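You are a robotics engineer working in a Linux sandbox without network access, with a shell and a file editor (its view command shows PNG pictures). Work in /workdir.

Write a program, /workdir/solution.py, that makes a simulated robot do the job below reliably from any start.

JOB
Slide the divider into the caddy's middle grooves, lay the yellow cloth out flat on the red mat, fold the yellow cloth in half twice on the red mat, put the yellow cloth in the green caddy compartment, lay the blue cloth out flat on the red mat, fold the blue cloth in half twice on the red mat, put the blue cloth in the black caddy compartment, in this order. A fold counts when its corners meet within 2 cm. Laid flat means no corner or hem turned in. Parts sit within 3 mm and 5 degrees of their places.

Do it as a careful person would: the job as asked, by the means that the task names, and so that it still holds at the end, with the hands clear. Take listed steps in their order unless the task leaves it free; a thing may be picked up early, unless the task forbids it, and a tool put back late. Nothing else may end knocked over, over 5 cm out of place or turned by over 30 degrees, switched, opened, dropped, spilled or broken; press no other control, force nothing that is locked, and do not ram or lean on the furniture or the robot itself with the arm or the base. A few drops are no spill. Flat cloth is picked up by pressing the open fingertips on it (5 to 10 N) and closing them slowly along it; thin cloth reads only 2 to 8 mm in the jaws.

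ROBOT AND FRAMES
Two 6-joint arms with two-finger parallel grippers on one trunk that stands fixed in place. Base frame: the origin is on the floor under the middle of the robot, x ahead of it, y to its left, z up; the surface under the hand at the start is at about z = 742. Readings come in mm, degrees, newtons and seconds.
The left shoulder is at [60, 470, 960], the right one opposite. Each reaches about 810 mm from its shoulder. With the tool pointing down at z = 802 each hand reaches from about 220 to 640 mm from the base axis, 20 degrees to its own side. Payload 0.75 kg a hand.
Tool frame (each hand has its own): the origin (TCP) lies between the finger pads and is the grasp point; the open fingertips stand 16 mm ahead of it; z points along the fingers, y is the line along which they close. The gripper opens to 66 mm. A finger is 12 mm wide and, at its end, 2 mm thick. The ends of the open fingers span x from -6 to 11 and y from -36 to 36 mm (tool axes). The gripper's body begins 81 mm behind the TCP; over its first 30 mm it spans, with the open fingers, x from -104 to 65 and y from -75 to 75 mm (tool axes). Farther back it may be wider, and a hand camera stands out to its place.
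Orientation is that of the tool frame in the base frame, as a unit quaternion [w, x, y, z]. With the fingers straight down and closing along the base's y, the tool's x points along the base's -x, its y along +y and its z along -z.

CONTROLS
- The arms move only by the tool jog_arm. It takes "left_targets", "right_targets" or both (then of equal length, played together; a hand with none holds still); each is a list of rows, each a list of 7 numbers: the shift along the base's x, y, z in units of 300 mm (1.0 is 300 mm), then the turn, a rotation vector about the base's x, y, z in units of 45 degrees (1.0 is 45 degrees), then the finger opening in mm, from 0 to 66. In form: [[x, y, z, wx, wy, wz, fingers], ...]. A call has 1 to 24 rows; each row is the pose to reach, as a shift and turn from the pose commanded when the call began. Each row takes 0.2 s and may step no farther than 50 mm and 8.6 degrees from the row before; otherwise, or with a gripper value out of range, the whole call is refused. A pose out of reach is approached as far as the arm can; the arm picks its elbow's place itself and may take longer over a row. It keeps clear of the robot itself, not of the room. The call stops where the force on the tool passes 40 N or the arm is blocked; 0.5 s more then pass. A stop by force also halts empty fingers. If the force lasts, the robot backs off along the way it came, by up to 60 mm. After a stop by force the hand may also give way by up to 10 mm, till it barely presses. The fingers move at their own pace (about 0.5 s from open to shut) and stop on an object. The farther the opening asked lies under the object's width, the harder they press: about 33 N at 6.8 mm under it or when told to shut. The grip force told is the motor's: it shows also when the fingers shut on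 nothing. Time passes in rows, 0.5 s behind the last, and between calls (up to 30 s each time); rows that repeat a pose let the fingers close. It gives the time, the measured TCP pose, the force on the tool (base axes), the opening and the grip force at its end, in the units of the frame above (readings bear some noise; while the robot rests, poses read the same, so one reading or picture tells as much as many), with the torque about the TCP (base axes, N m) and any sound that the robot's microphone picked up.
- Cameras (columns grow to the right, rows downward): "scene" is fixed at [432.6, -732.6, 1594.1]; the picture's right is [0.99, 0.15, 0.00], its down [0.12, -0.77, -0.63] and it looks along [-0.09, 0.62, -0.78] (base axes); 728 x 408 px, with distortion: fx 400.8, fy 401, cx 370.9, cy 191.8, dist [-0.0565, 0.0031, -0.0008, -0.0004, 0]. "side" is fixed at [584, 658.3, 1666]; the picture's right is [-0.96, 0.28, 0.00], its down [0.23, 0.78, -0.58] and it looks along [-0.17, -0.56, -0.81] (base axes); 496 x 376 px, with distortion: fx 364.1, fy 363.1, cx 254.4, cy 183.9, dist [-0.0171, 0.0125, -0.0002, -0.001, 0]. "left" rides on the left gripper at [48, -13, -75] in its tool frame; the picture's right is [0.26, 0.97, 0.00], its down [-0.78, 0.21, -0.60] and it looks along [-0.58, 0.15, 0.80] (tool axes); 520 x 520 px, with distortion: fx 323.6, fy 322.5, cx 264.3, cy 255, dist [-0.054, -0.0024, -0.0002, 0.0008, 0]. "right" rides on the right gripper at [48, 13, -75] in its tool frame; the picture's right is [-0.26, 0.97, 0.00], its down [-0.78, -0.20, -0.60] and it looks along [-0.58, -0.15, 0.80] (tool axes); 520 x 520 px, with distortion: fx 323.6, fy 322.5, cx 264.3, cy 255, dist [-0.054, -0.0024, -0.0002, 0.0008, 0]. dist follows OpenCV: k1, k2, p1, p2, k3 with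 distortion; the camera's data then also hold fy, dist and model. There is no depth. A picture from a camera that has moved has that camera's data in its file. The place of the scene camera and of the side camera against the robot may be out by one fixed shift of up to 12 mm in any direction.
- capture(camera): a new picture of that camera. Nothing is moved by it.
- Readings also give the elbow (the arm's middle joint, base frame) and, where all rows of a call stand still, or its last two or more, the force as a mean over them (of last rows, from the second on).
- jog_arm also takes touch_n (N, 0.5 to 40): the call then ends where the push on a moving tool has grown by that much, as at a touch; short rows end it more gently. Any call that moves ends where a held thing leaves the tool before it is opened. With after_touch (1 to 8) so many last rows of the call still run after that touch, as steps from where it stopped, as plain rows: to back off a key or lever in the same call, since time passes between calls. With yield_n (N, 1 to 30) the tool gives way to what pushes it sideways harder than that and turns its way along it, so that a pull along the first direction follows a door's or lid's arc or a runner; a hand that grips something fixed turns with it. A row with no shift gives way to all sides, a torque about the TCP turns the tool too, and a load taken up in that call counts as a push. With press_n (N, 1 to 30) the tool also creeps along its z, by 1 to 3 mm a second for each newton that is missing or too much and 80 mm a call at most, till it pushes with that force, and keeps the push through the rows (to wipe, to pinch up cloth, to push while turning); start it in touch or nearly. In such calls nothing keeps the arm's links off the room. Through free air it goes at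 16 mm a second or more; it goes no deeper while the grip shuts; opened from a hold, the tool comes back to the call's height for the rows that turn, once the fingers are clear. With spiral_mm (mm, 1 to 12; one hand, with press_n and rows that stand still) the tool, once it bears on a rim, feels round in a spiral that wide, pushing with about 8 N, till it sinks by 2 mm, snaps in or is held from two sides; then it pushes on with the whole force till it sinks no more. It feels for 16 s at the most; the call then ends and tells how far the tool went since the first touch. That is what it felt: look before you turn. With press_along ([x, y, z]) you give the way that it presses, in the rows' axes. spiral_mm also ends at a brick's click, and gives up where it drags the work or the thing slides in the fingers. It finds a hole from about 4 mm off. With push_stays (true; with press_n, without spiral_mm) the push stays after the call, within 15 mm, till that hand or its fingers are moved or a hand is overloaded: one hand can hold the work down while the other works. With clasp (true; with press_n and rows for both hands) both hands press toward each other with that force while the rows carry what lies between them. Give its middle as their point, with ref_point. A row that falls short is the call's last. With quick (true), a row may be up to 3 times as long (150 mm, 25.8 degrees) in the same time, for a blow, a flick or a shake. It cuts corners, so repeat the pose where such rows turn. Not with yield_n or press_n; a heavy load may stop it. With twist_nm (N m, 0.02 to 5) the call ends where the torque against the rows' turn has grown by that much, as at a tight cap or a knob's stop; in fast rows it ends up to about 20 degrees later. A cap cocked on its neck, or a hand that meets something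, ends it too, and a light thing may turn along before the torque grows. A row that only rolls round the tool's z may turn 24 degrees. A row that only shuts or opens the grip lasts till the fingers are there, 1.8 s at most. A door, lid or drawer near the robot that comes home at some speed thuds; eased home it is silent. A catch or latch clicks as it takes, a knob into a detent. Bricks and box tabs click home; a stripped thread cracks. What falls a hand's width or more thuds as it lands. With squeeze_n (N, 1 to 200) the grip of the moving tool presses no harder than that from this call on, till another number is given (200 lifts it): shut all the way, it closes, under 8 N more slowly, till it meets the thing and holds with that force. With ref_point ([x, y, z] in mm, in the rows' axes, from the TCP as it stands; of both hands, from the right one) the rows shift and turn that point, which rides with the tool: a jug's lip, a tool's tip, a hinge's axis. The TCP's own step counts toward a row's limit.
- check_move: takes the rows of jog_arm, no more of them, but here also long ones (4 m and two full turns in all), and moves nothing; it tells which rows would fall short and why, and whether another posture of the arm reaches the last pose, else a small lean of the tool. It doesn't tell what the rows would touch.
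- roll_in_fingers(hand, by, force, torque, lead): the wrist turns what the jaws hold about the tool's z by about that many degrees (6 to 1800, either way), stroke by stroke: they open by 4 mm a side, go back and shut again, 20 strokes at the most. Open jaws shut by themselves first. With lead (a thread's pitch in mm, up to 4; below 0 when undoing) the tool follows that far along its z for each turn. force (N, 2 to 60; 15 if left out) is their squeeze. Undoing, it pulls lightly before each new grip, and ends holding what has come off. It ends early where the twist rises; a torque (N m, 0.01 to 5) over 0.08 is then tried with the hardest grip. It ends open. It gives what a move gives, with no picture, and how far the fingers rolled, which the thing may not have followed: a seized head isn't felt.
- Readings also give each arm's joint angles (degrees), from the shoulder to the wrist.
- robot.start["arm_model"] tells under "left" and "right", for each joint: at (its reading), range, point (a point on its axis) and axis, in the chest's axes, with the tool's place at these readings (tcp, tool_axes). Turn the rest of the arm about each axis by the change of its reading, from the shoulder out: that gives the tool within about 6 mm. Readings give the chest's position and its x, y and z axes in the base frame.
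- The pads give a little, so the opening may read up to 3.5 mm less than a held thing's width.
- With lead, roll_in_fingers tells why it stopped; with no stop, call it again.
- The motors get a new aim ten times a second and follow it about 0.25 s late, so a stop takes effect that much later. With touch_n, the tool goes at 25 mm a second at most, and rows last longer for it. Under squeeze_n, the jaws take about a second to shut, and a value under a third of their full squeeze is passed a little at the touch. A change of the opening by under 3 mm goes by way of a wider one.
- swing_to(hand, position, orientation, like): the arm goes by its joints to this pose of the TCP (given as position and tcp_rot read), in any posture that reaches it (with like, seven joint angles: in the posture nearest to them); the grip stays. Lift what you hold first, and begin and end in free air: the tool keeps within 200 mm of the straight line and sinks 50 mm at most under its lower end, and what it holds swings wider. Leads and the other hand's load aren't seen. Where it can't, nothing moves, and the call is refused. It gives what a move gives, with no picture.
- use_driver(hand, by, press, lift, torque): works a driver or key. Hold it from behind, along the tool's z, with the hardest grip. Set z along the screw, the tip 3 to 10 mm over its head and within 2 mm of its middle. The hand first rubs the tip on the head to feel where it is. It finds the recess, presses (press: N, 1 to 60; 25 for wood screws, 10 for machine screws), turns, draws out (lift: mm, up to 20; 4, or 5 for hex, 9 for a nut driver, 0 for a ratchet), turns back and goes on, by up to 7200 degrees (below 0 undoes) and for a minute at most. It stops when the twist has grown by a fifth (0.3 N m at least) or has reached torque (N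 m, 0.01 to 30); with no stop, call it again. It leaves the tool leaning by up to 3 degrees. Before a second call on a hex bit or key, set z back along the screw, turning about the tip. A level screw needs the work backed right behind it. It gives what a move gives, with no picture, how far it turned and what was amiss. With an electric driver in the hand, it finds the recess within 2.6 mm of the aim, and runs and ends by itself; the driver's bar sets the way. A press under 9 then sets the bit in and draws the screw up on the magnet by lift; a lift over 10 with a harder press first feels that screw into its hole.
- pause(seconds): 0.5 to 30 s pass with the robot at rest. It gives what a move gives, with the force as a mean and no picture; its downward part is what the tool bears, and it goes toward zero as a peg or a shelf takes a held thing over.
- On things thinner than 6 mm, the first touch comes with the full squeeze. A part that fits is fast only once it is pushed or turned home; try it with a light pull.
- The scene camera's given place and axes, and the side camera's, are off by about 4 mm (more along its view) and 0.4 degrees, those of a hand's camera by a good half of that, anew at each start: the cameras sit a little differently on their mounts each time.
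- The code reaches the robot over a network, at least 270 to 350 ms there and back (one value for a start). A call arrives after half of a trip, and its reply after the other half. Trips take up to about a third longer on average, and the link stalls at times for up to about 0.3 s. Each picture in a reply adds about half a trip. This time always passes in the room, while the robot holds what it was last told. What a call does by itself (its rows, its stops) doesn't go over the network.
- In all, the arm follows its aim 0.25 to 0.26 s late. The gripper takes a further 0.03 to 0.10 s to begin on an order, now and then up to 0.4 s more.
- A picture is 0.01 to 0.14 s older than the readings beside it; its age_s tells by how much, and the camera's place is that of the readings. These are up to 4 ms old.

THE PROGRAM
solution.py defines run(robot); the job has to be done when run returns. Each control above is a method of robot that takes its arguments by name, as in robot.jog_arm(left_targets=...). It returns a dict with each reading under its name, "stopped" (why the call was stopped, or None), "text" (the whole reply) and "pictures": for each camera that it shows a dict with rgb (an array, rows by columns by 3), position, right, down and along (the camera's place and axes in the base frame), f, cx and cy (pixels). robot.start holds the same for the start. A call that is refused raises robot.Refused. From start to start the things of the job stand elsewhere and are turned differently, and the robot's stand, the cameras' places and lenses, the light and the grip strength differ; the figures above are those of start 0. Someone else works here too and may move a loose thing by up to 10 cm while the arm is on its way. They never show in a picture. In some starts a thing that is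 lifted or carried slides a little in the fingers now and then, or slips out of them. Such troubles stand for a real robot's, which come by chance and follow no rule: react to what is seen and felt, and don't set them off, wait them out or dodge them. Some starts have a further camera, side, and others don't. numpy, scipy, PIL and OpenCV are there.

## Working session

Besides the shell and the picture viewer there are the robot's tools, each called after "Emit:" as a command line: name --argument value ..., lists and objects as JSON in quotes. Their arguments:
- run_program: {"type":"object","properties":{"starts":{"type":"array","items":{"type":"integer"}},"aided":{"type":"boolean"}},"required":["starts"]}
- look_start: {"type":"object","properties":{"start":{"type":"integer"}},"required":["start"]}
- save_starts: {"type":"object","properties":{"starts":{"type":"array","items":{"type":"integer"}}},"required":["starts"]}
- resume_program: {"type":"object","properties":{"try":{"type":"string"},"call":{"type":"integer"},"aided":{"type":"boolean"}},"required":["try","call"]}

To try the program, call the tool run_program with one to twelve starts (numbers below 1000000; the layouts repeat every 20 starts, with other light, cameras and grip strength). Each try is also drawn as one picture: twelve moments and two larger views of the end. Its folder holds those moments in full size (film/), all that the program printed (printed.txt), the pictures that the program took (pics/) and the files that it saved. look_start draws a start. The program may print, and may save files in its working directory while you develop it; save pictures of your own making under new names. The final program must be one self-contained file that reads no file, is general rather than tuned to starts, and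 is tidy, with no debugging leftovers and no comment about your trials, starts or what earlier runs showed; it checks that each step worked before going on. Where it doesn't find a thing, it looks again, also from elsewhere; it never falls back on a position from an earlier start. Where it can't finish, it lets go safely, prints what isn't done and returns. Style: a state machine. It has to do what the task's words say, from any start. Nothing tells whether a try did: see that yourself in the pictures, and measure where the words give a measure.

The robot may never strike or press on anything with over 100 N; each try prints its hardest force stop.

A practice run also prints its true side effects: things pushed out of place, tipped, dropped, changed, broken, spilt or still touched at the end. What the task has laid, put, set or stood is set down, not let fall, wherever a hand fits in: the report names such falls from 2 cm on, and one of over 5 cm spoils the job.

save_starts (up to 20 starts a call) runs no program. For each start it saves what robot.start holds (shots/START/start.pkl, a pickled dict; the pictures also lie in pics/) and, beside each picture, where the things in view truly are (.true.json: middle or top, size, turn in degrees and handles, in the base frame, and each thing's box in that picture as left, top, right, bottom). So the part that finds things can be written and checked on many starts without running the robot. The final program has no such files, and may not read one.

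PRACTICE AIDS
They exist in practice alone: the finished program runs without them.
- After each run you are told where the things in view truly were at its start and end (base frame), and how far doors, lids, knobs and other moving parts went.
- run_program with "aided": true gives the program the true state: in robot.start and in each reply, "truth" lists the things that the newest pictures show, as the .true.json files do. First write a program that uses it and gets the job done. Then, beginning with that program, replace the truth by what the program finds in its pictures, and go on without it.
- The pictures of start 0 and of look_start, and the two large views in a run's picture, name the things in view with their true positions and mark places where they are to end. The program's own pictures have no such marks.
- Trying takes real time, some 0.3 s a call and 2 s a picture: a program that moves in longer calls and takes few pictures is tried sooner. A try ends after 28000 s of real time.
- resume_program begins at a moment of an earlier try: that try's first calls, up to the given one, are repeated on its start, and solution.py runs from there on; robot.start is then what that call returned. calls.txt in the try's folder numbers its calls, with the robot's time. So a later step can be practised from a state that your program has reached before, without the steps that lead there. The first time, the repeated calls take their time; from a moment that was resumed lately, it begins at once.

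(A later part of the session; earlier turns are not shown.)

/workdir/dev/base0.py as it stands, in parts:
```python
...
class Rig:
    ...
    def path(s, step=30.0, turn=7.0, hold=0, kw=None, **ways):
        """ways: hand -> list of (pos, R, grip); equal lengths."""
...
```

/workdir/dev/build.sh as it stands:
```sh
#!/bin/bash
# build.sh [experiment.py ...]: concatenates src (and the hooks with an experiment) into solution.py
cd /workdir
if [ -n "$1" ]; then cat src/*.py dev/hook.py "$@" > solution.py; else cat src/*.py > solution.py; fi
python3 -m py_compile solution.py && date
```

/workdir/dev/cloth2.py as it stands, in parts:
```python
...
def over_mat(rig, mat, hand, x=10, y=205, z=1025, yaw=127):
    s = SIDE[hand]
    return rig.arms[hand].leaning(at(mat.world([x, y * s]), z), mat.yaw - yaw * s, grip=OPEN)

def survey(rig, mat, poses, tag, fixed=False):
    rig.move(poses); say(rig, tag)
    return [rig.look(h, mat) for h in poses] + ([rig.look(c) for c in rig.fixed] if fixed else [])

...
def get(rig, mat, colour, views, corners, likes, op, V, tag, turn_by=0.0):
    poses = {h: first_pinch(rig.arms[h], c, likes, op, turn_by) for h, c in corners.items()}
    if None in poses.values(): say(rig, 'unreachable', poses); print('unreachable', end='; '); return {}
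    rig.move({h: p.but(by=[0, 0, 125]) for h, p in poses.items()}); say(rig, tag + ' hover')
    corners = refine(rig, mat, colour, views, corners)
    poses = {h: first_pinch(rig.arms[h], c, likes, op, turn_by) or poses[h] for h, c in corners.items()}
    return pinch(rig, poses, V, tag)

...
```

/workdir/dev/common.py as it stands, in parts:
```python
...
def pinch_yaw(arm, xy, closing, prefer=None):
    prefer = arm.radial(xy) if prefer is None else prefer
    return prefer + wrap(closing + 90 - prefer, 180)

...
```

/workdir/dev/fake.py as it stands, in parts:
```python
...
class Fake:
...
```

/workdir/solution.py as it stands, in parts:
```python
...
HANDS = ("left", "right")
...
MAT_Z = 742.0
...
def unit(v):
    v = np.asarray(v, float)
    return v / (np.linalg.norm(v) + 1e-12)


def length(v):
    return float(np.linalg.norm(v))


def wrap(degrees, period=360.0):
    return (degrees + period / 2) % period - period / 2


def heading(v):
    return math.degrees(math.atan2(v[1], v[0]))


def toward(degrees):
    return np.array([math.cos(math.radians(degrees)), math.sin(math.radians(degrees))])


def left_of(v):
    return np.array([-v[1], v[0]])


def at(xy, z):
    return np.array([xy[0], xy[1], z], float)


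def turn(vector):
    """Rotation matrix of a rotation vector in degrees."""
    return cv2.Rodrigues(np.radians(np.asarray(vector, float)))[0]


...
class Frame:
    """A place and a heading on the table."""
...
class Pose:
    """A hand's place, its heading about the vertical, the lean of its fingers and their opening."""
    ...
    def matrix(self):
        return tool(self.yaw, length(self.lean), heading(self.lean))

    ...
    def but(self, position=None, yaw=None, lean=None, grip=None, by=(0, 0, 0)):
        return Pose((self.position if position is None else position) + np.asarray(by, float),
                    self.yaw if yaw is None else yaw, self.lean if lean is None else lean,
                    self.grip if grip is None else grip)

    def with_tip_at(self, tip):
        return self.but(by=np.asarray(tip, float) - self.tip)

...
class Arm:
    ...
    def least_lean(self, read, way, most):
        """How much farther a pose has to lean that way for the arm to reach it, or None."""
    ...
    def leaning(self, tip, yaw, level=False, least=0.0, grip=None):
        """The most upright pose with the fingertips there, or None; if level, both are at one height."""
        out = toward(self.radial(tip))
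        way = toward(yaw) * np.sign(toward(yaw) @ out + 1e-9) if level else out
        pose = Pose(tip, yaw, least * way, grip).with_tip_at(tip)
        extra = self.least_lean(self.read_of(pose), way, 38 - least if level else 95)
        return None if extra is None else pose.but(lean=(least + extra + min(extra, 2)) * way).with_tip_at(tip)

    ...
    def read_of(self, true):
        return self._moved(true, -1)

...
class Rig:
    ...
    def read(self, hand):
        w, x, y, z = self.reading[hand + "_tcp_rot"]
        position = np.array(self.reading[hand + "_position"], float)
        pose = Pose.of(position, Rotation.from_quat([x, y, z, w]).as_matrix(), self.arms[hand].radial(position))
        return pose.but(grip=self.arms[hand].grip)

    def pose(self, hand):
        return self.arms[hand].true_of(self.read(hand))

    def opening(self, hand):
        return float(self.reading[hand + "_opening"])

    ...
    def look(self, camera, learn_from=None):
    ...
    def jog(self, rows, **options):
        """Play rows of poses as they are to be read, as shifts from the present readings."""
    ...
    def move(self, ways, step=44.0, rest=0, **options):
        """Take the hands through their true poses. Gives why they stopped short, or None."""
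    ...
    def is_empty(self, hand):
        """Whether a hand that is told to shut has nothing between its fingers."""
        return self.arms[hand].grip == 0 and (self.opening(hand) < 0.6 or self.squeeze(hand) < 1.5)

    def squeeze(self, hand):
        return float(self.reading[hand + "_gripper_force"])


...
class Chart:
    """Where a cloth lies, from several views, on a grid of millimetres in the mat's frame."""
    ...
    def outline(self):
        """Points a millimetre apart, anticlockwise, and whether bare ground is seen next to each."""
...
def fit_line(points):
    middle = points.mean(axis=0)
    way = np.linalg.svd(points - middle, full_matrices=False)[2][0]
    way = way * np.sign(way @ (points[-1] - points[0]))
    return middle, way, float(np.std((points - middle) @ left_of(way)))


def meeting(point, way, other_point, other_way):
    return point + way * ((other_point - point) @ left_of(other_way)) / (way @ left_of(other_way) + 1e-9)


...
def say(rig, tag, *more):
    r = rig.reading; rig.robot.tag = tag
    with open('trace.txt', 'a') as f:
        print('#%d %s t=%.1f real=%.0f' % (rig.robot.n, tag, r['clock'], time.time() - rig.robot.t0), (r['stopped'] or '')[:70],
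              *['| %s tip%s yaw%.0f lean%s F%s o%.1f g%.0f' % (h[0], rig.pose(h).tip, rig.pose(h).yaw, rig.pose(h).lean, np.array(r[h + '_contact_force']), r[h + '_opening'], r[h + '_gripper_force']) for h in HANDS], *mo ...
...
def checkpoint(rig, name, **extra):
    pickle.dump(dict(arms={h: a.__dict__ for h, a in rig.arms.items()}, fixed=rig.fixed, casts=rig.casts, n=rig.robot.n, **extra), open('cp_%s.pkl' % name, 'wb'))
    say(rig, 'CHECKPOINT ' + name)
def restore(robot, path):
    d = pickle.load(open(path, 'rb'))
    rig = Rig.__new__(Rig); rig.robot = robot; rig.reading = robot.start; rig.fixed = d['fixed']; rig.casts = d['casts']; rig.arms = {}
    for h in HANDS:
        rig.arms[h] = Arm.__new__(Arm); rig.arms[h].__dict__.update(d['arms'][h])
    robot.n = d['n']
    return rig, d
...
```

```bash
cd /workdir; cat dev/lib.py dev/tools.py dev/show.py dev/charts.py dev/fake.py; cat runs/008_start6/trace.txt | cut -c1-260 | tail -32; ls runs/008_start6 runs/008_start6/film | head -60
```

```text
import glob
for _f in sorted(glob.glob('/workdir/src/*.py')):
    exec(compile(open(_f).read(), _f, 'exec'))
from tools import *
def qmat(q): return Rotation.from_quat([q[1], q[2], q[3], q[0]]).as_matrix()
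def truth_of(i):
    d = {}
    for f in glob.glob(f'/workdir/shots/{i % 20}/pics/*.true.json'):
        for t in json.load(open(f))['things']: d[t['name']] = t
    return d
np.set_printoptions(suppress=True, precision=2, linewidth=170)
def view_of(p): return View(p, p.get('cast'))
def draw_chart(ch, views, scale=0.6, marks=()):
    local = np.stack(np.meshgrid(*map(np.arange, ch.LOW, ch.HIGH), indexing="ij"), axis=-1)
    pts = np.concatenate([ch.mat.world(local), np.full((*local.shape[:2], 1), 743.5)], axis=-1)
    acc = np.zeros((*pts.shape[:2], 3)); W = np.zeros(pts.shape[:2]) + 1e-12
    for v in views:
        px = v.project(pts.reshape(-1, 3)).astype(np.float32).reshape(*pts.shape[:2], 2)
        im = cv2.remap(v.rgb, px, None, cv2.INTER_CUBIC); c = v.colours_at(pts)
        good = (c.is_mat() | c.is_table() | c.is_blue() | (c.blue < -0.5) & (c.bright > 35) | (c.bright > 90))
        w = (v.sharpness_at(pts) * (0.02 * (c.bright > 0) + cv2.GaussianBlur(morph(good, cv2.MORPH_CLOSE, 4).astype(np.float32), (0, 0), 2))) ** 4
        acc += w[..., None] * im; W += w
    im = np.clip(acc / W[..., None] * 1.15, 0, 255).astype(np.uint8)[::-1, ::-1, ::-1].copy()
    def P(xy):
        c = ch.HIGH - 1 - ch.mat.local(xy); return (int(c[1]), int(c[0]))
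    if ch.area > 500:
        o, free = ch.outline()
        for p, f in zip(o[::4], free[::4]): cv2.circle(im, P(p), 1, (0, 255, 0) if f else (255, 0, 255), -1)
        for c in ch.corners():
            cv2.circle(im, P(c.tip), 6, (255, 255, 255), 1); cv2.putText(im, '%.0f/%.1f' % (c.angle, c.doubt), P(c.tip - 12 * c.inward), 0, 0.55, (255, 255, 255), 2)
    for m in marks: cv2.drawMarker(im, P(m), (255, 255, 0), 0, 14, 2)
    return cv2.resize(im, None, fx=scale, fy=scale, interpolation=cv2.INTER_AREA)
def mat_of(run):
    return Frame(**{k: v for k, v in pickle.load(open(sorted(glob.glob(run + '/cp_*.pkl'))[0], 'rb'))['mat'].items() if k != 'axes'})
import pickle, json, glob, os, sys
import numpy as np, cv2
def load(run):
    return pickle.load(open(run + '/log.pkl', 'rb'))
def lastrun(k=-1):
    return sorted(glob.glob('/workdir/runs/*'))[k]
def proj(p, P):
    R = np.array([p['right'], p['down'], p['along']])
    Q = (np.atleast_2d(P) - p['position']) @ R.T
    x = Q[:, :2] / Q[:, 2:]
    r2 = (x ** 2).sum(1, keepdims=True)
    d = p['dist']
    x = x * (1 + d[0] * r2 + d[1] * r2 ** 2)
    out = x * [p['f'], p['fy']] + [p['cx'], p['cy']]
    out[(Q[:, 2] < 5) | (r2[:, 0] > 2.5)] = np.nan
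    return out
def rect(c, size, yaw, z, n=30):
    a = np.radians(yaw); u = np.array([np.cos(a), np.sin(a)]) * size[0] / 2; v = np.array([-np.sin(a), np.cos(a)]) * size[1] / 2
    cs = [np.array(c[:2]) + s * u + t * v for s, t in [(1, 1), (1, -1), (-1, -1), (-1, 1), (1, 1)]]
    pts = np.vstack([np.linspace(cs[i], cs[i + 1], n) for i in range(4)])
    return np.c_[pts, np.full(len(pts), z)]
def poly(im, uv, col=(0, 255, 0)):
    for a, b in zip(uv[:-1], uv[1:]):
        if np.isfinite(a).all() and np.isfinite(b).all():
            cv2.line(im, tuple((a * 16).astype(int)), tuple((b * 16).astype(int)), col, 1, cv2.LINE_AA, 4)
def grid(ims, n, path, size=None):
    if size: ims = [cv2.resize(i, (int(i.shape[1] * size / i.shape[0]), size), interpolation=cv2.INTER_AREA if size < i.shape[0] else cv2.INTER_CUBIC) for i in ims]
    H = max(i.shape[0] for i in ims); W = max(i.shape[1] for i in ims)
    ims = [cv2.copyMakeBorder(i, 0, H - i.shape[0], 0, W - i.shape[1], cv2.BORDER_CONSTANT) for i in ims]
    while len(ims) % n: ims.append(np.zeros_like(ims[0]))
    cv2.imwrite(path, np.vstack([np.hstack(ims[i:i + n]) for i in range(0, len(ims), n)]))
def ortho(p, x0, x1, y0, y1, z=742, s=1.0):
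    """top view: up = +x, left = +y"""
    xs = np.arange(x1, x0, -1 / s); ys = np.arange(y1, y0, -1 / s)
    X, Y = np.meshgrid(xs, ys, indexing='ij')
    uv = proj(p, np.c_[X.ravel(), Y.ravel(), np.full(X.size, z)]).astype(np.float32)
    uv = np.nan_to_num(uv, nan=-10).reshape(*X.shape, 2)
    return cv2.remap(p['rgb'][:, :, ::-1].copy(), uv[..., 0], uv[..., 1], cv2.INTER_CUBIC)
def caps(run):
    return [(kw, rep['pictures'][kw], rep) for n, kw, rep in load(run) if n == 'cap']
def sheet(run, n=4, size=390, sel=None, path='/workdir/pics/o.png', sq=True):
    ims = []
    for i, (c, p, rep) in enumerate(caps(run)):
        if sel is not None and i not in sel: continue
        im = p['rgb'][:, :, ::-1].copy()
        if sq and im.shape[1] > im.shape[0]:
            u = proj(p, [[430, 30, 850]])[0, 0]; h = im.shape[0]
            a = int(np.clip(u - h / 2, 0, im.shape[1] - h)); im = im[:, a:a + h].copy()
        cv2.putText(im, '%d %s' % (i, c), (5, 22), 0, 0.7, (0, 255, 0), 2)
        ims.append(im)
    grid(ims, n, path, size)
if __name__ == '__main__':
    run = sys.argv[1] if len(sys.argv) > 1 and sys.argv[1] != '-' else lastrun()
    sheet(run, int(sys.argv[2]) if len(sys.argv) > 2 else 4, int(sys.argv[3]) if len(sys.argv) > 3 else 390, eval(sys.argv[4]) if len(sys.argv) > 4 else None)
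import sys; sys.path.insert(0,'/workdir/dev')
from lib import *
def pics(run, pats, cams=None, half=330, centre=(450,20,880)):
    out=[]
    for k,p,r in caps(run):
        if any(re.search(t, r['tag']) for t in pats) and (cams is None or k in cams):
            im=p['rgb'][:,:,::-1].copy()
            if k in('scene','side'):
                u,v=proj(p,[centre])[0]; h=int(half*p['f']/np.linalg.norm(np.array(centre)-p['position']))
                im=cv2.getRectSubPix(im,(2*h,2*h),(float(u),float(v))); im=cv2.resize(im,(520,520),interpolation=cv2.INTER_CUBIC)
            cv2.putText(im,'%s %s %s'%(run.split('start')[-1],k[:2],r['tag']),(5,28),0,0.95,(0,255,0),2)
            out.append(im)
    return out
import re
if __name__=='__main__':
    ims=[]
    for k in eval(sys.argv[2]):
        ims+=pics('/workdir/runs/%s_start%d'%(sys.argv[1],k),sys.argv[3].split(','),sys.argv[6].split(',') if len(sys.argv)>6 else None)
    grid(ims,int(sys.argv[4]),'/workdir/pics/o.png',int(sys.argv[5]))
import sys; sys.path.insert(0,'/workdir/dev')
from lib import *
def chart_img(run, tag, colour=None, crop=(60,560,0,500), scale=0.62):
    c=caps(run); vs=[view_of(p) for k,p,r in c if r['tag']==tag]
    if not vs: return None
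    colour = colour or ('yellow' if "yellow" in open(run+'/trace.txt').read() else 'blue')
    ch=Chart(mat_of(run),colour,vs); im=draw_chart(ch,vs,1.0)
    im=im[crop[0]:crop[1], im.shape[1]-crop[3]:im.shape[1]-crop[2]].copy()
    cv2.putText(im,'%s %s %d'%(run.split('start')[-1],tag,ch.area//1000),(5,24),0,0.8,(255,255,255),2)
    return cv2.resize(im,None,fx=scale,fy=scale,interpolation=cv2.INTER_AREA)
if __name__=='__main__':
    ims=[]
    for k in eval(sys.argv[2]):
        for tag in sys.argv[3].split(','):
            im=chart_img('/workdir/runs/%s_start%d'%(sys.argv[1],k),tag)
            ims.append(im if im is not None else np.zeros((10,10,3),np.uint8))
    grid(ims,int(sys.argv[4]),'/workdir/pics/o.png')
"""A kinematic stand-in that only checks the calls' form."""
import pickle, sys, os, numpy as np
from scipy.spatial.transform import Rotation as Rt
class Refused(Exception): pass
class Fake:
    Refused = Refused
    def __init__(s, i):
        import json, glob
        s.start = pickle.load(open(f'/workdir/shots/{i}/start.pkl', 'rb'))
        s.start['truth'] = json.load(open(f'/workdir/shots/{i}/pics/000_scene.true.json'))['things']
        s.r = {k: v for k, v in s.start.items() if k not in ('pictures', 'arm_model')}
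    def capture(s, camera): return dict(pictures={camera: dict(s.start['pictures'][camera])}, stopped=None)
    def jog_arm(s, **kw):
        r = dict(s.r); ns = set()
        for h in ('left', 'right'):
            if h + '_targets' not in kw: continue
            T = np.array(kw[h + '_targets']); ns.add(len(T)); assert 1 <= len(T) <= 24
            P = np.vstack([np.zeros(3), T[:, :3] * 300]); R = Rt.from_rotvec(np.vstack([np.zeros(3), T[:, 3:6] * 45]), degrees=True)
            assert np.linalg.norm(np.diff(P, axis=0), axis=1).max() <= 50, 'step'
            assert np.degrees((R[1:] * R[:-1].inv()).magnitude()).max() <= 8.6, np.degrees((R[1:] * R[:-1].inv()).magnitude())
            r[h + '_position'] = list(np.array(r[h + '_position']) + P[-1]); w, x, y, z = r[h + '_tcp_rot']
            x, y, z, w = (R[-1] * Rt.from_quat([x, y, z, w])).as_quat(); r[h + '_tcp_rot'] = [w, x, y, z]; r[h + '_opening'] = max(T[-1, 6], 1.3)
        assert len(ns) == 1
        r['clock'] += 0.85 + 0.2 * ns.pop(); s.r = r; r['text'] = ''
        for h in ('left', 'right'): r[h + '_gripper_force'] = 30
        return r
if __name__ == '__main__':
    for i in map(int, sys.argv[1:]):
        d = f'/tmp/fake_start{i}'; os.makedirs(d, exist_ok=True); os.chdir(d)
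        if os.path.exists('trace.txt'): os.remove('trace.txt')
        g = {'__name__': 'solution'}; exec(compile(open('/workdir/solution.py').read(), '/workdir/solution.py', 'exec'), g)
        if os.environ.get('SQUARE'):
            def init(c, mat, colour, views, z=0):
                c.mat = mat; c.mask = np.zeros(c.HIGH - c.LOW, bool); x0, x1, y0, y1 = eval(os.environ['SQUARE']); c.mask[x0 - c.LOW[0]:x1 - c.LOW[0], y0 - c.LOW[1]:y1 - c.LOW[1]] = 1; c.bare = ~c.mask; c.area = c.mask.sum()
            g['Chart'].__init__ = init
        g['run'](Fake(i))
        print(i, open('trace.txt').read().splitlines()[-1][:150])
#40 C closed t=66.8 real=268  | l tip[281.  312.  755.9] yaw65 lean[-0.   0.1] F[ 0.8 -0.2 -1.3] o3.5 g8 | r tip[363.4  69.2 743.1] yaw75 lean[ 3.3 10.4] F[ -6.1 -11.2   9.3] o2.5 g5
#41 C tightened t=68.4 real=275  | l tip[281.  312.  755.9] yaw65 lean[-0.   0.1] F[ 1.6 -0.9 -1.8] o3.5 g7 | r tip[363.4  69.4 743.1] yaw75 lean[ 3.1 10.5] F[-4.1 -7.6  8.8] o2.0 g33
#42 L1 hanging t=73.4 real=314  | l tip[ 610.9  150.9 1014.4] yaw45 lean[ 22.4 -13.3] F[-10.6   5.3  -4.1] o3.5 g8 | r tip[ 611.2  -86.  1002.3] yaw57 lean[28.2 20.7] F[-0.2  1.1  1.6] o2.0 g33 None
#45 L1 laid t=79.0 real=358  | l tip[282.9 163.6 759.2] yaw46 lean[0.7 0.5] F[ 3.6 -3.6 -3.6] o3.5 g7 | r tip[ 281.6 -101.9  755.6] yaw56 lean[ 0.7 -0.9] F[ 2.9  5.7 -3.3] o2.0 g33 None
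#46 L1 left t=81.3 real=370  | l tip[279.8 165.9 812.7] yaw46 lean[0.6 1.2] F[-1.4  0.6 -4.1] o53.8 g0 | r tip[ 280.9 -102.7  756.2] yaw56 lean[ 0.7 -0.7] F[ 4.1  6.2 -4.4] o2.0 g33
#48 S apex0 t=87.4 real=407  | l tip[ 436.5  102.9 1009.2] yaw-110 lean[-2.7  2.3] F[-9.2  8.3 -4. ] o65.3 g0 | r tip[ 280.5 -102.9  756.6] yaw56 lean[ 0.7 -0.7] F[ 2.3  5.  -2.5] o2.0 g33
#51 CHECKPOINT apex t=87.4 real=418  | l tip[ 436.6  102.9 1009.4] yaw-110 lean[-2.7  2.3] F[-9.2  8.3 -4. ] o65.3 g0 | r tip[ 280.5 -102.9  756.6] yaw56 lean[ 0.7 -0.7] F[ 2.3  5.  -2.5] o2.0 g33
#52 D hover t=91.8 real=430  | l tip[357.  155.9 867.8] yaw-110 lean[-0.5  0.7] F[ 5.7 -3.4 -2.5] o40.3 g0 | r tip[ 280.3 -103.   757.1] yaw56 lean[ 0.7 -0.7] F[ 1.9  3.9 -1.8] o2.0 g33
#55 D down t=96.2 real=450  | l tip[353.3 151.9 743. ] yaw-115 lean[-0.1  0.1] F[-1.1  1.2  5.2] o40.1 g0 | r tip[ 280.2 -103.   757.4] yaw56 lean[ 0.6 -0.6] F[ 1.3  3.3 -3.3] o2.0 g33 [355.7 149.3 743. ]
#57 D closed t=104.0 real=468  | l tip[354.3 150.7 742.8] yaw-115 lean[ 0.1 -0.2] F[-2.1  3.3 10.1] o0.0 g2 | r tip[ 280.1 -102.7  757.9] yaw56 lean[ 0.7 -0.6] F[ 2.   2.4 -2.7] o2.0 g33
#58 S apex1 t=106.2 real=474  | l tip[430.5 108.8 998.8] yaw-111 lean[-0.7  1. ] F[-7.1  6.  -3. ] o65.9 g0 | r tip[ 280.1 -102.5  758. ] yaw56 lean[ 0.8 -0.6] F[ 1.4  2.1 -2.1] o2.0 g33
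#62 D hover t=110.3 real=487  | l tip[361.2 154.1 866.8] yaw-109 lean[-0.5  0.5] F[ 5.1 -4.4 -1.5] o40.2 g0 | r tip[ 280.1 -102.5  758.3] yaw56 lean[ 0.8 -0.6] F[ 1.2  2.3 -1.2] o2.0 g33
#65 D down t=116.8 real=518  | l tip[374.4 115.8 747.5] yaw-6 lean[ 0.4 -0.4] F[-0.1 -0.3  2.2] o40.2 g0 | r tip[ 279.9 -102.7  758.8] yaw56 lean[ 0.8 -0.6] F[ 1.6  1.  -1.1] o2.0 g34 [373.1 123.1 743. ]
#67 D closed t=124.6 real=550  | l tip[375.4 114.  743.5] yaw-6 lean[ 0.5 -0.8] F[-3.1  2.9  8.9] o1.3 g0 | r tip[ 280.  -102.2  759.2] yaw56 lean[ 0.8 -0.4] F[ 0.5  1.3 -1.3] o2.0 g33
#68 S apex2 t=128.6 real=564  | l tip[435.2 112.5 999.5] yaw-110 lean[-1.5  0.7] F[-7.2  7.2 -3.8] o65.7 g0 | r tip[ 280.2 -102.1  759.4] yaw56 lean[ 0.9 -0.4] F[-0.4  0.6 -0.5] o2.0 g33
#72 D hover t=132.6 real=583  | l tip[361.2 155.6 866.1] yaw-111 lean[-0.4  0.7] F[ 5.9 -3.2 -2.4] o40.2 g0 | r tip[ 280.1 -102.   759.6] yaw56 lean[ 0.9 -0.4] F[ 1.1  0.6 -0.6] o2.0 g33
#75 D down t=136.8 real=600  | l tip[359.4 152.  743.3] yaw-114 lean[ 0. -0.] F[-0.1 -0.8  3.9] o40.2 g0 | r tip[ 280.1 -102.   759.7] yaw56 lean[ 0.9 -0.4] F[ 0.3  0.2 -1. ] o2.0 g33 [360.9 150.8 743. ]
#77 D closed t=140.7 real=613  | l tip[359.6 151.1 743. ] yaw-115 lean[-0.1  0.1] F[-3.4  4.4  9.7] o1.6 g33 | r tip[ 280.1 -101.9  759.9] yaw56 lean[ 0.9 -0.4] F[ 1.   0.6 -1.1] o2.0 g32
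#78 L2 hanging t=145.2 real=637  | l tip[ 651.8  118.1 1043. ] yaw-99 lean[ 37.  -21.8] F[-1.8  1.3  1.2] o1.5 g33 | r tip[ 660.5 -122.6 1038.6] yaw57 lean[36.2 22.5] F[3.4 1.8 2.2] o2.0 g33 None
#81 L2 laid t=151.3 real=662  | l tip[283.7 131.8 753.2] yaw-98 lean[0.2 0.6] F[ 3.8 -5.6 -3.3] o1.5 g33 | r tip[ 285.2 -139.9  757.9] yaw57 lean[ 0.6 -0.3] F[ 3.9  6.6 -2.7] o2.0 g33 None
#82 L2 left t=153.6 real=668  | l tip[282.7 136.7 811.9] yaw-97 lean[0.2 1.7] F[-0.4 -0.4 -3.4] o54.4 g0 | r tip[ 283.4 -145.1  811.5] yaw56 lean[ 0.5 -1.4] F[ 1.  -1.3 -3.4] o53.5 g0
#85 S after0 t=157.7 real=675  | l tip[ 415.7  189.7 1031. ] yaw-127 lean[-1.3 -1.1] F[-6.   3.9 -2.7] o63.4 g0 | r tip[ 414.1 -206.3 1029.2] yaw127 lean[-2.4  1.1] F[-6.9 -4.6 -3.2] o63.9 g0
#87 CHECKPOINT after0 t=157.7 real=678  | l tip[ 415.8  189.7 1031.1] yaw-127 lean[-1.3 -1.1] F[-6.   3.9 -2.7] o63.4 g0 | r tip[ 414.  -206.3 1029.1] yaw127 lean[-2.4  1.1] F[-6.9 -4.6 -3.2] o63.9 g0
#88 P hover t=161.4 real=682  | l tip[295.7 133.2 874.3] yaw-91 lean[0.8 0.5] F[0.2 0.3 1.6] o40.7 g0 | r tip[ 297.1 -142.8  874.5] yaw93 lean[ 0.9 -0.4] F[0.7 0.7 2.9] o39.5 g0
#92 P down t=166.2 real=690  | l tip[293.7 129.6 743.7] yaw-92 lean[ 0.2 -0.2] F[0.7 0.  5.1] o40.7 g0 | r tip[ 290.3 -141.3  742.7] yaw93 lean[ 0.1 -0.3] F[ 0.5 -1.3  1.8] o39.5 g0 [295.6 129.  743. ] [ 292.4 -140.8  743. ]
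#95 P closed t=174.6 real=721  | l tip[290.9 128.2 743.8] yaw-92 lean[ 0.  -0.3] F[-3.5  1.6  9.1] o2.2 g5 | r tip[ 285.6 -137.8  742. ] yaw94 lean[-0.3  0.1] F[-1.7 -0.5 10. ] o3.9 g8
#96 P tightened t=177.1 real=728  | l tip[290.  128.6 744.2] yaw-92 lean[-0.2 -0.2] F[-2.   1.8  0.4] o1.2 g33 | r tip[ 286.1 -137.7  742.3] yaw94 lean[-0.2 -0. ] F[-4.9 -3.4  8.8] o1.3 g33
#97 L3 hanging t=181.4 real=745  | l tip[ 644.3  123.8 1027.3] yaw-93 lean[ 32.9 -19.3] F[-2.4  1.   1.2] o1.2 g33 | r tip[ 645.9 -132.1 1019.8] yaw95 lean[31.7 19.7] F[-3.4 -0.8  0.9] o1.3 g33 None
#100 L3 laid t=187.3 real=765  | l tip[288.6 132.8 755. ] yaw-91 lean[0.2 0.7] F[ 4.3 -5.1 -4. ] o1.2 g33 | r tip[ 290.1 -138.   753.1] yaw96 lean[ 0.5 -0.9] F[ 4.7  5.1 -4.1] o1.6 g32 None
#101 L3 left t=189.4 real=770  | l tip[287.  136.2 811.6] yaw-91 lean[-0.1  1.2] F[-0.4  1.  -3.6] o53.6 g0 | r tip[ 287.4 -140.5  811. ] yaw95 lean[-0.1 -1.3] F[-0.4 -0.5 -3. ] o54.3 g0
#104 S after1 t=192.7 real=776  | l tip[ 418.5  191.8 1030. ] yaw-127 lean[-1.1 -1.1] F[-5.7  4.4 -2.7] o64.4 g0 | r tip[ 416.9 -206.8 1033.7] yaw127 lean[-0.7  1.4] F[-5.7 -4.6 -3.1] o65.9 g0
#106 CHECKPOINT after1 t=192.7 real=780  | l tip[ 418.5  191.9 1030. ] yaw-127 lean[-1.1 -1.1] F[-5.7  4.4 -2.7] o64.4 g0 | r tip[ 416.9 -206.8 1033.7] yaw127 lean[-0.7  1.4] F[-5.7 -4.6 -3.1] o65.9 g0
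runs/008_start6:
calls.txt
cp_after0.pkl
cp_after1.pkl
cp_apex.pkl
cp_start.pkl
film
film.png
log.pkl
pics
printed.txt
solution.py
trace.txt

runs/008_start6/film:
00_0s.png
01_18s.png
02_37s.png
03_48s.png
04_67s.png
05_79s.png
06_95s.png
07_116s.png
08_137s.png
09_146s.png
10_175s.png
11_194s.png
```

```bash
cd /workdir; cat > dev/fold1.py <<'EOF'

def quad(chart):
    """corners anticlockwise from lines fitted to the four sides"""
    points, free = chart.outline()
    box = cv2.boxPoints(cv2.minAreaRect(points.astype(np.float32))).astype(float)
    if cv2.contourArea(box.astype(np.float32), oriented=True) < 0: box = box[::-1]
    lines = []
    for a, b in zip(box, np.roll(box, -1, axis=0)):
        way = unit(b - a); s = (points - a) @ way / length(b - a); d = (points - a) @ left_of(way)
        sel = (s > 0.08) & (s < 0.92) & (d < 0.3 * min(length(box[0] - box[1]), length(box[1] - box[2])))
        p = points[sel][np.argsort(s[sel])]
        lines.append(fit_line(p))
    return np.array([meeting(*lines[k - 1][:2], *lines[k][:2]) for k in range(4)]), [l[2] for l in lines]

def report(rig, mat, colour, tag, **kw):
    views = survey(rig, mat, {h: over_mat(rig, mat, h, **kw) for h in HANDS}, tag)
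    chart = Chart(mat, colour, views); q, rough = quad(chart)
    sides = [length(q[k] - q[k - 1]) for k in range(4)]
    say(rig, tag, 'area', chart.area, q.round().tolist(), np.array(sides), np.array(rough))
    print(tag, chart.area // 1000, np.round(sides), end='; ')
    checkpoint(rig, tag.split()[-1], mat=mat.__dict__)
    return views, q

def pinch2(rig, poses, V, tag):
    rig.move({h: p.but(by=[0, 0, 22]) for h, p in poses.items()}, step=36); say(rig, tag + ' above')
    miss = {h: (p.tip - rig.pose(h).tip) * [1, 1, 0] for h, p in poses.items()}
    rig.move({h: p.but(by=[0, 0, 1] + 0.7 * miss[h]) for h, p in poses.items()}, step=12); say(rig, tag + ' down', *[p.tip for p in poses.values()])
    spots = {h: rig.pose(h) for h in poses}
    for h in poses: rig.look(h)
    for wait in (6, 1, 1):
        rig.jog({h: [rig.read(h)] * wait + [rig.read(h).but(grip=0)] * 2 for h in poses}, press_n=V['force'], squeeze_n=40); say(rig, tag + ' closed')
        if all(rig.opening(h) < 14 for h in poses): break
    weak = [h for h in poses if rig.squeeze(h) < 15 and rig.opening(h) > 0.6]
    if weak:
        rig.jog({h: [rig.read(h).but(grip=g) for g in (rig.opening(h) + 1.5, 0, 0)] for h in weak}); say(rig, tag + ' tightened')
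    print(tag, *['%s%.1f/%.0f' % (h[0], rig.opening(h), rig.squeeze(h)) for h in poses], end='; ')
    return {h: p for h, p in spots.items() if not rig.is_empty(h)}

def crease_pinch(rig, mat, q, k, V, inset=12, yaws=None, least=0):
    """fold line joins the middles of sides k and k+2"""
    sides = [(q[k], q[(k + 1) % 4]), (q[(k + 2) % 4], q[(k + 3) % 4])]
    mids = [(a + b) / 2 for a, b in sides]
    order = sorted((0, 1), key=lambda i: -(mids[i] @ V.get('leftward', [0, 1])))
    poses = {}
    for h, i in zip(HANDS, order):
        inward = unit(mids[1 - i] - mids[i]); xy = mids[i] + inset * inward
        yaw = heading(inward) + (180 if yaws and yaws[h] else 0)
        lean = least[h] if isinstance(least, dict) else least
        p = Pose(at(xy, MAT_Z + 1), yaw, lean * inward, V['op']).with_tip_at(at(xy, MAT_Z + 1))
        more = rig.arms[h].least_lean(rig.arms[h].read_of(p), inward, 30)
        if more: p = p.but(lean=(lean + more + 2) * inward).with_tip_at(p.tip)
        poses[h] = p
    return poses

def carry_lay(rig, held, head, end, drop, travel, tag, tilt=0, slack=4, z_end=10):
    """rigid carry of the held ridge; chord heading turns to head; travel is toward head + 90"""
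    now = {h: rig.pose(h) for h in held}
    tips = np.array([p.tip[:2] for p in now.values()]); centre = tips.mean(axis=0)
    h0 = heading(tips[0] - tips[1]) if len(held) == 2 else held[list(held)[0]].yaw
    by = wrap(head - h0) if len(held) == 2 else wrap(head - h0, 180); way = toward(head + 90)
    def ways(stations):
        out = {h: [] for h in held}
        for c, z, f, t in stations:
            R = turn([0, 0, f * by])[:2, :2]
            for h, p in now.items():
                off = R @ (p.tip[:2] - centre); off = off - unit(off) * slack / 2 * (len(held) - 1)
                tip = at(c + off, z)
                out[h].append(Pose(tip, p.yaw + f * by, R @ p.lean - t * way, 0).with_tip_at(tip))
        return out
    spot = lambda f: end - way * travel * (1 - f)
    top = MAT_Z + drop + 45
    s = rig.move(ways([(centre, MAT_Z + drop * 0.6, 0, 0), (centre, top, 0.1, 0), (spot(0), top, 1, 0)]), step=36, rest=2); say(rig, tag + ' hanging', s)
    for c in rig.fixed: rig.look(c)
    s = rig.move(ways([(spot(f), MAT_Z + z, 1, tilt * f) for f, z in ((0.12, drop), (0.45, drop * 0.5), (0.8, 28), (1, z_end))]), step=26); say(rig, tag + ' laid', s)
    for c in rig.fixed: rig.look(c)
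    for h in held: rig.look(h)
    return way

def let_go(rig, hands, way, V, tag):
    now = {h: rig.pose(h) for h in hands}
    g = V.get('gap', 22)
    rig.move({h: [p.but(grip=g), p.but(grip=g), p.but(grip=g, by=at(way * 14, 0) - 20 * p.matrix[:, 2]), p.but(grip=g, by=at(way * 18, 30) - 50 * p.matrix[:, 2])] for h, p in now.items()}, step=30); say(rig, tag + ' left')
    for h in hands: rig.look(h)

def next_variant():
    for k in range(1000):
        try:
            os.mkdir('/workdir/dev/lock/%d' % k); return k
        except FileExistsError: pass
EOF
cat > dev/e8.py <<'EOF'

def experiment(robot):
    k = next_variant()
    rig, d = restore(robot, '/workdir/runs/008_start6/cp_after1.pkl')
    mat = Frame(d['mat']['origin'], d['mat']['yaw']); colour = 'yellow'
    V = dict(op=46, force=7)
    say(rig, 'variant', k, colour, V); print('variant', k)
    views, q = report(rig, mat, colour, 'S flat')
    side = lambda q, way: int(np.argmax([(q[i] + q[(i + 1) % 4]) @ way for i in range(4)]))
    poses = crease_pinch(rig, mat, q, side(q, [0, 1]), V)
    rig.move({h: p.but(by=[0, 0, 110]) for h, p in poses.items()})
    held = pinch2(rig, poses, V, 'F1')
    if len(held) < 2: return
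    if k == 0: way = carry_lay(rig, held, 90, np.array([340., 0]), 135, 200, 'F1')
    if k == 1: way = carry_lay(rig, held, 10, np.array([415., 110]), 135, 190, 'F1')
    if k == 2: way = carry_lay(rig, held, 90, np.array([345., 40]), 135, 200, 'F1', tilt=28)
    let_go(rig, HANDS, way, V, 'F1')
    views, q = report(rig, mat, colour, 'S once')
    short = int(length(q[0] - q[1]) < length(q[1] - q[2]))
    if k == 0:
        c = q.mean(axis=0); long_way = unit(q[short + 1] - q[short])
        p = rig.arms['right'].leaning(at(c, MAT_Z + 2), pinch_yaw(rig.arms['right'], c, heading(long_way)), level=True, grip=V['op'])
        rig.move({'right': p.but(by=[0, 0, 110])})
        held = pinch2(rig, {'right': p}, V, 'F2')
        if not held: return
        way = carry_lay(rig, held, 180, np.array([420., -110]), 140, 200, 'F2')
    else:
        if k == 1: poses = crease_pinch(rig, mat, q, short, V, yaws=dict(left=1, right=1), least=16)
        else: poses = crease_pinch(rig, mat, q, short, dict(V, leftward=[1, 0]), yaws=dict(left=1, right=0), least=dict(left=0, right=34))
        s = rig.move({h: p.but(by=[0, 0, 90]) for h, p in poses.items()}); say(rig, 'F2 hover', s, rig.reading['text'][:300])
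        held = pinch2(rig, poses, V, 'F2')
        if len(held) < 2: return
        way = carry_lay(rig, held, 90, np.array([350., 0]), 135, 200, 'F2', tilt=15)
    let_go(rig, list(held), way, V, 'F2')
    views, q = report(rig, mat, colour, 'S twice')
    report(rig, mat, colour, 'S close', x=0, y=150, z=900, yaw=90)
EOF
rm -rf dev/lock; mkdir -p dev/lock; bash dev/build.sh dev/common.py dev/cloth2.py dev/fold1.py dev/e8.py; tail -5 runs/008_start6/calls.txt | cut -c1-200
cat > /tmp/fk.py <<'EOF'
import sys; sys.path.insert(0,'/workdir/dev')
import fake, os
for i in range(3):
    os.makedirs('/tmp/fake_start6',exist_ok=True); os.chdir('/tmp/fake_start6')
    if os.path.exists('trace.txt'): os.remove('trace.txt')
    g={'__name__':'solution'}; exec(compile(open('/workdir/solution.py').read(),'/workdir/solution.py','exec'),g)
    np=g['np']; seq=[(-126,172,-150,146)]+[[(-60,88,-150,146),(-130,166,-36,112),(-55,93,-108,188)][i]]*9
    def init(c, mat, colour, views, z=0):
        c.mat = mat; c.mask = np.zeros(c.HIGH - c.LOW, bool); x0, x1, y0, y1 = seq.pop(0); c.mask[x0 - c.LOW[0]:x1 - c.LOW[0], y0 - c.LOW[1]:y1 - c.LOW[1]] = 1; c.bare = ~c.mask; c.area = c.mask.sum()
    g['Chart'].__init__=init
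    g['run'](fake.Fake(6)); print(); os.system('cut -c1-250 trace.txt | grep -E "down|hang|laid|Error"')
EOF
python3 /tmp/fk.py; rm -rf dev/lock; mkdir -p dev/lock
```

```text
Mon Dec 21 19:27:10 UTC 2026
102 189.8 s capture
103 190.4 s capture
104 192.7 s jog_arm
105 193.0 s capture
106 193.7 s capture
#112 F1 down t=9.4 real=0  | l tip[428.  124.9 743.7] yaw-90 lean[-0.1  0.1] F[ 0.3 -1.   0.2] o46.0 g30 | r tip[ 428.1 -147.2  743.6] yaw90 lean[ 0. -0.] F[0.4 0.  0.5] o46.0 g30 [428.1 124.8 743. ] [ 428.1 -147.2  743. ]
#116 F1 hanging t=15.1 real=1  | l tip[540.1 134.6 921.8] yaw-91 lean[ 3.9 -2.5] F[ 0.3 -1.   0.2] o1.3 g30 | r tip[ 540.4 -134.1  920.6] yaw90 lean[4.9 3.5] F[0.4 0.  0.5] o1.3 g30 None
#119 F1 laid t=18.4 real=1  | l tip[339.9 134.5 751.7] yaw-90 lean[-0.1  0.2] F[ 0.3 -1.   0.2] o1.3 g30 | r tip[ 340.2 -134.2  751.6] yaw90 lean[ 0.1 -0.1] F[0.4 0.  0.5] o1.3 g30 None
#132 F2 down t=29.8 real=1  | l tip[ 415.1  196.6 1024.2] yaw-127 lean[-0.1  0.1] F[ 0.3 -1.   0.2] o66.0 g30 | r tip[419.1 -11.2 744.6] yaw0 lean[ 0. -0.] F[0.4 0.  0.5] o46.0 g30 [419.1 -11.2 744. ]
#135 F2 hanging t=35.5 real=1  | l tip[ 415.1  196.6 1024.2] yaw-127 lean[-0.1  0.1] F[ 0.3 -1.   0.2] o66.0 g30 | r tip[420.9  91.4 921.8] yaw0 lean[14.6 23.9] F[0.4 0.  0.5] o1.3 g30 None
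#138 F2 laid t=39.1 real=2  | l tip[ 415.1  196.6 1024.2] yaw-127 lean[-0.1  0.1] F[ 0.3 -1.   0.2] o66.0 g30 | r tip[ 420.2 -110.1  751.6] yaw0 lean[ 0.1 -0.1] F[0.4 0.  0.5] o1.3 g30 None
#112 F1 down t=9.4 real=0  | l tip[428.  124.9 743.7] yaw-90 lean[-0.1  0.1] F[ 0.3 -1.   0.2] o46.0 g30 | r tip[ 428.1 -147.2  743.6] yaw90 lean[ 0. -0.] F[0.4 0.  0.5] o46.0 g30 [428.1 124.8 743. ] [ 428.1 -147.2  743. ]
#117 F1 hanging t=18.9 real=1  | l tip[577.3 -55.2 923.6] yaw-172 lean[ 31.1 -32.2] F[ 0.3 -1.   0.2] o1.3 g30 | r tip[ 316.2 -100.5  921.6] yaw10 lean[ 0.  -0.1] F[0.4 0.  0.5] o1.3 g30 None
#120 F1 laid t=23.4 real=1  | l tip[546.8 133.6 751.6] yaw-170 lean[-0.   0.2] F[ 0.3 -1.   0.2] o1.3 g30 | r tip[283.1  86.9 750.7] yaw10 lean[1.7 4.6] F[0.4 0.  0.5] o1.3 g30 None
#134 F2 down t=40.3 real=1  | l tip[423.   90.9 743.7] yaw90 lean[ -0.1 -15.9] F[ 0.3 -1.   0.2] o46.0 g30 | r tip[423.1 -33.2 743.6] yaw-90 lean[ 0. 16.] F[0.4 0.  0.5] o46.0 g30 [423.1  90.8 743. ] [423.1 -33.2 743. ]
#138 F2 hanging t=46.0 real=1  | l tip[549.4  60.4 921.7] yaw89 lean[  6.5 -21.5] F[ 0.3 -1.   0.2] o1.3 g30 | r tip[550.  -58.9 920.3] yaw-90 lean[ 6.7 22. ] F[0.4 0.  0.5] o1.3 g30 None
#141 F2 laid t=49.3 real=1  | l tip[350.2  60.3 751.9] yaw90 lean[ 14.9 -15.8] F[ 0.3 -1.   0.2] o1.3 g30 | r tip[350.7 -60.2 751.7] yaw-90 lean[15.2 15.9] F[0.4 0.  0.5] o1.3 g30 None
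#112 F1 down t=9.4 real=0  | l tip[428.  124.9 743.7] yaw-90 lean[-0.1  0.1] F[ 0.3 -1.   0.2] o46.0 g30 | r tip[ 428.1 -147.2  743.6] yaw90 lean[ 0. -0.] F[0.4 0.  0.5] o46.0 g30 [428.1 124.8 743. ] [ 428.1 -147.2  743. ]
#116 F1 hanging t=15.3 real=0  | l tip[545.  174.4 921.6] yaw-90 lean[ 0.6 -0.2] F[ 0.3 -1.   0.2] o1.3 g30 | r tip[545.6 -93.9 919.3] yaw90 lean[10.1  8.2] F[0.4 0.  0.5] o1.3 g30 None
#119 F1 laid t=18.6 real=1  | l tip[345.3 174.2 751.9] yaw-90 lean[27.9  0.1] F[ 0.3 -1.   0.2] o1.3 g30 | r tip[345.3 -94.  751.7] yaw90 lean[28.1 -0. ] F[0.4 0.  0.5] o1.3 g30 None
#132 F2 down t=29.8 real=1  | l tip[485.9  30.8 743.7] yaw-1 lean[ 2.6 -2.8] F[ 0.3 -1.   0.2] o46.0 g30 | r tip[362.1  30.8 743.7] yaw0 lean[34.  0.] F[0.4 0.  0.5] o46.0 g30 [486.1  30.8 743. ] [362.1  30.8 743. ]
#136 F2 hanging t=37.3 real=1  | l tip[549.9  59.9 922.5] yaw89 lean[16.5 -8.9] F[ 0.3 -1.   0.2] o1.3 g30 | r tip[550.  -59.6 921.7] yaw90 lean[-0. 34.] F[0.4 0.  0.5] o1.3 g30 None
#139 F2 laid t=40.8 real=2  | l tip[350.2  60.2 751.7] yaw89 lean[17.8  2.7] F[ 0.3 -1.   0.2] o1.3 g30 | r tip[350.9 -59.2 752.1] yaw90 lean[15.2 34.1] F[0.4 0.  0.5] o1.3 g30 None
variant 0
S flat 88 [298. 296. 298. 296.]; F1 l1.3/30 r1.3/30; S once 43 [148. 296. 148. 296.]; F2 r1.3/30; S twice 43 [148. 296. 148. 296.]; S close 43 [148. 296. 148. 296.]; 
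variant 1
S flat 88 [298. 296. 298. 296.]; F1 l1.3/30 r1.3/30; S once 43 [296. 148. 296. 148.]; F2 l1.3/30 r1.3/30; S twice 43 [296. 148. 296. 148.]; S close 43 [296. 148. 296. 148.]; 
variant 2
S flat 88 [298. 296. 298. 296.]; F1 l1.3/30 r1.3/30; S once 43 [148. 296. 148. 296.]; F2 l1.3/30 r1.3/30; S twice 43 [148. 296. 148. 296.]; S close 43 [148. 296. 148. 296.]; 
```

Emit:
resume_program --try "008_start6" --call 104 --aided true

```text
start 6: the program ran to its end; ended at 197 s after 11 calls; force stops 1, the hardest at 40 N; side effects: buffing cloth is still touched; picture: runs/009_start6/film.png
truly, at the start (base frame, mm): divider middle [385.0, -253.0, 770.0], turned 9.0 degrees; yellow cloth middle [319.0, 320.0, 761.0]; red mat top [400.0, 0.0, 742.0], turned -90.0 degrees; green caddy compartment top [297.0, -405.0, 747.0], turned -90.0 degrees; blue cloth middle [538.0, 335.0, 757.0]; black caddy compartment top [513.0, -405.0, 747.0], turned -90.0 degrees; slotted rest middle [385.0, -253.0, 749.0], turned 9.0 degrees; wooden caddy middle [405.0, -405.0, 761.0], turned -90.0 degrees
truly, at the end (base frame, mm): divider middle [385.0, -253.0, 770.0], turned 9.0 degrees; yellow cloth middle [396.0, 130.0, 750.0]; red mat top [400.0, 0.0, 742.0], turned -90.0 degrees; green caddy compartment top [297.0, -405.0, 747.0], turned -90.0 degrees; blue cloth middle [538.0, 336.0, 757.0]; black caddy compartment top [513.0, -405.0, 747.0], turned -90.0 degrees; slotted rest middle [385.0, -253.0, 749.0], turned 9.0 degrees; wooden caddy middle [405.0, -405.0, 761.0], turned -90.0 degrees
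variant 0
S flat 41 [239. 149. 237. 206.]; F1 l0.0/23 r0.0/25;
```

```bash
cd /workdir; cut -c1-330 runs/009_start6/trace.txt; cat runs/009_start6/calls.txt | tail -22; ls runs/009_start6/film
```

```text
#106 variant t=180.5 real=0  | l tip[ 418.1  192.5 1030.2] yaw-127 lean[-1.  -1.1] F[-5.7  2.8 -2.5] o64.1 g0 | r tip[ 416.8 -206.5 1032.3] yaw127 lean[-0.6  1.4] F[-6.4 -4.4 -3. ] o65.8 g0 0 yellow {'op': 46, 'force': 7}
#107 S flat t=181.5 real=1  | l tip[ 419.4  195.5 1023.1] yaw-127 lean[-0.8  0.1] F[ 5.  -2.8  2.4] o64.1 g0 | r tip[ 418.3 -210.1 1024.9] yaw127 lean[-0.5  0.4] F[3.7 4.  3.5] o65.8 g0
#109 S flat t=181.5 real=7  | l tip[ 419.4  195.5 1023.1] yaw-127 lean[-0.8  0.1] F[ 5.  -2.8  2.4] o64.1 g0 | r tip[ 418.4 -210.1 1024.9] yaw127 lean[-0.5  0.4] F[3.7 4.  3.5] o65.8 g0 area 41132 [[256.0, 156.0], [335.0, 30.0], [572.0, 37.0], [485.0, 223.0]] [239.  149.1 237.5 205.5] [19.  12.2 15.9 14.3]
#109 CHECKPOINT flat t=181.5 real=7  | l tip[ 419.4  195.5 1023.1] yaw-127 lean[-0.8  0.1] F[ 5.  -2.8  2.4] o64.1 g0 | r tip[ 418.4 -210.1 1024.9] yaw127 lean[-0.5  0.4] F[3.7 4.  3.5] o65.8 g0
#112 F1 above t=189.9 real=15  | l tip[390.  193.3 772.1] yaw-58 lean[ 0.9 -0.3] F[-2.  12.   7.8] o45.5 g0 | r tip[491.1   2.7 753.3] yaw114 lean[10.   9.2] F[ 5.1 -8.9 -2.7] o45.8 g0
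#113 F1 down t=191.9 real=17 stopped in row 4 (right hand): the arm was blocked (hand on the other  | l tip[389.4 195.  766.3] yaw-58 lean[ 0.4 -0. ] F[-0.6  1.   0. ] o45.5 g0 | r tip[490.2   1.1 747.6] yaw113 lean[9.7 8.5] F[ -9.7 -12.9   1.2] o45.8 g0 [376. 179. 743.] [447.9  43.9 743. ]
#116 F1 closed t=195.3 real=25 stopped in row 7 (right hand): the force on the tool passed its limit  | l tip[392.7 195.2 759.5] yaw-58 lean[ 0.8 -0.6] F[ 0.2 -0.8 -1. ] o0.0 g22 | r tip[495.1   1.  746.5] yaw113 lean[9.7 8.2] F[ -9.1 -11.5   1. ] o27.4 g0
#117 F1 closed t=196.9 real=28  | l tip[395.8 193.9 754.8] yaw-58 lean[ 1.4 -1.1] F[-3.   3.5  4.1] o0.0 g23 | r tip[496.7   2.  741.7] yaw113 lean[9.7 8.3] F[-10.7 -15.7   3.7] o0.0 g25
94 154.8 s capture
95 162.2 s jog_arm
96 164.8 s jog_arm
97 169.1 s jog_arm
98 169.4 s capture
99 170.0 s capture
100 174.9 s jog_arm
101 177.2 s jog_arm
102 177.6 s capture
103 178.2 s capture
104 180.5 s jog_arm
105 181.5 s jog_arm
106 181.9 s capture
107 182.6 s capture
108 186.9 s jog_arm
109 188.1 s jog_arm
110 189.9 s jog_arm
111 191.9 s jog_arm
112 192.2 s capture
113 192.8 s capture
114 195.3 s jog_arm
115 196.9 s jog_arm
00_0s.png
01_13s.png
02_39s.png
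03_50s.png
04_65s.png
05_85s.png
06_98s.png
07_117s.png
08_134s.png
09_149s.png
10_187s.png
11_197s.png
```

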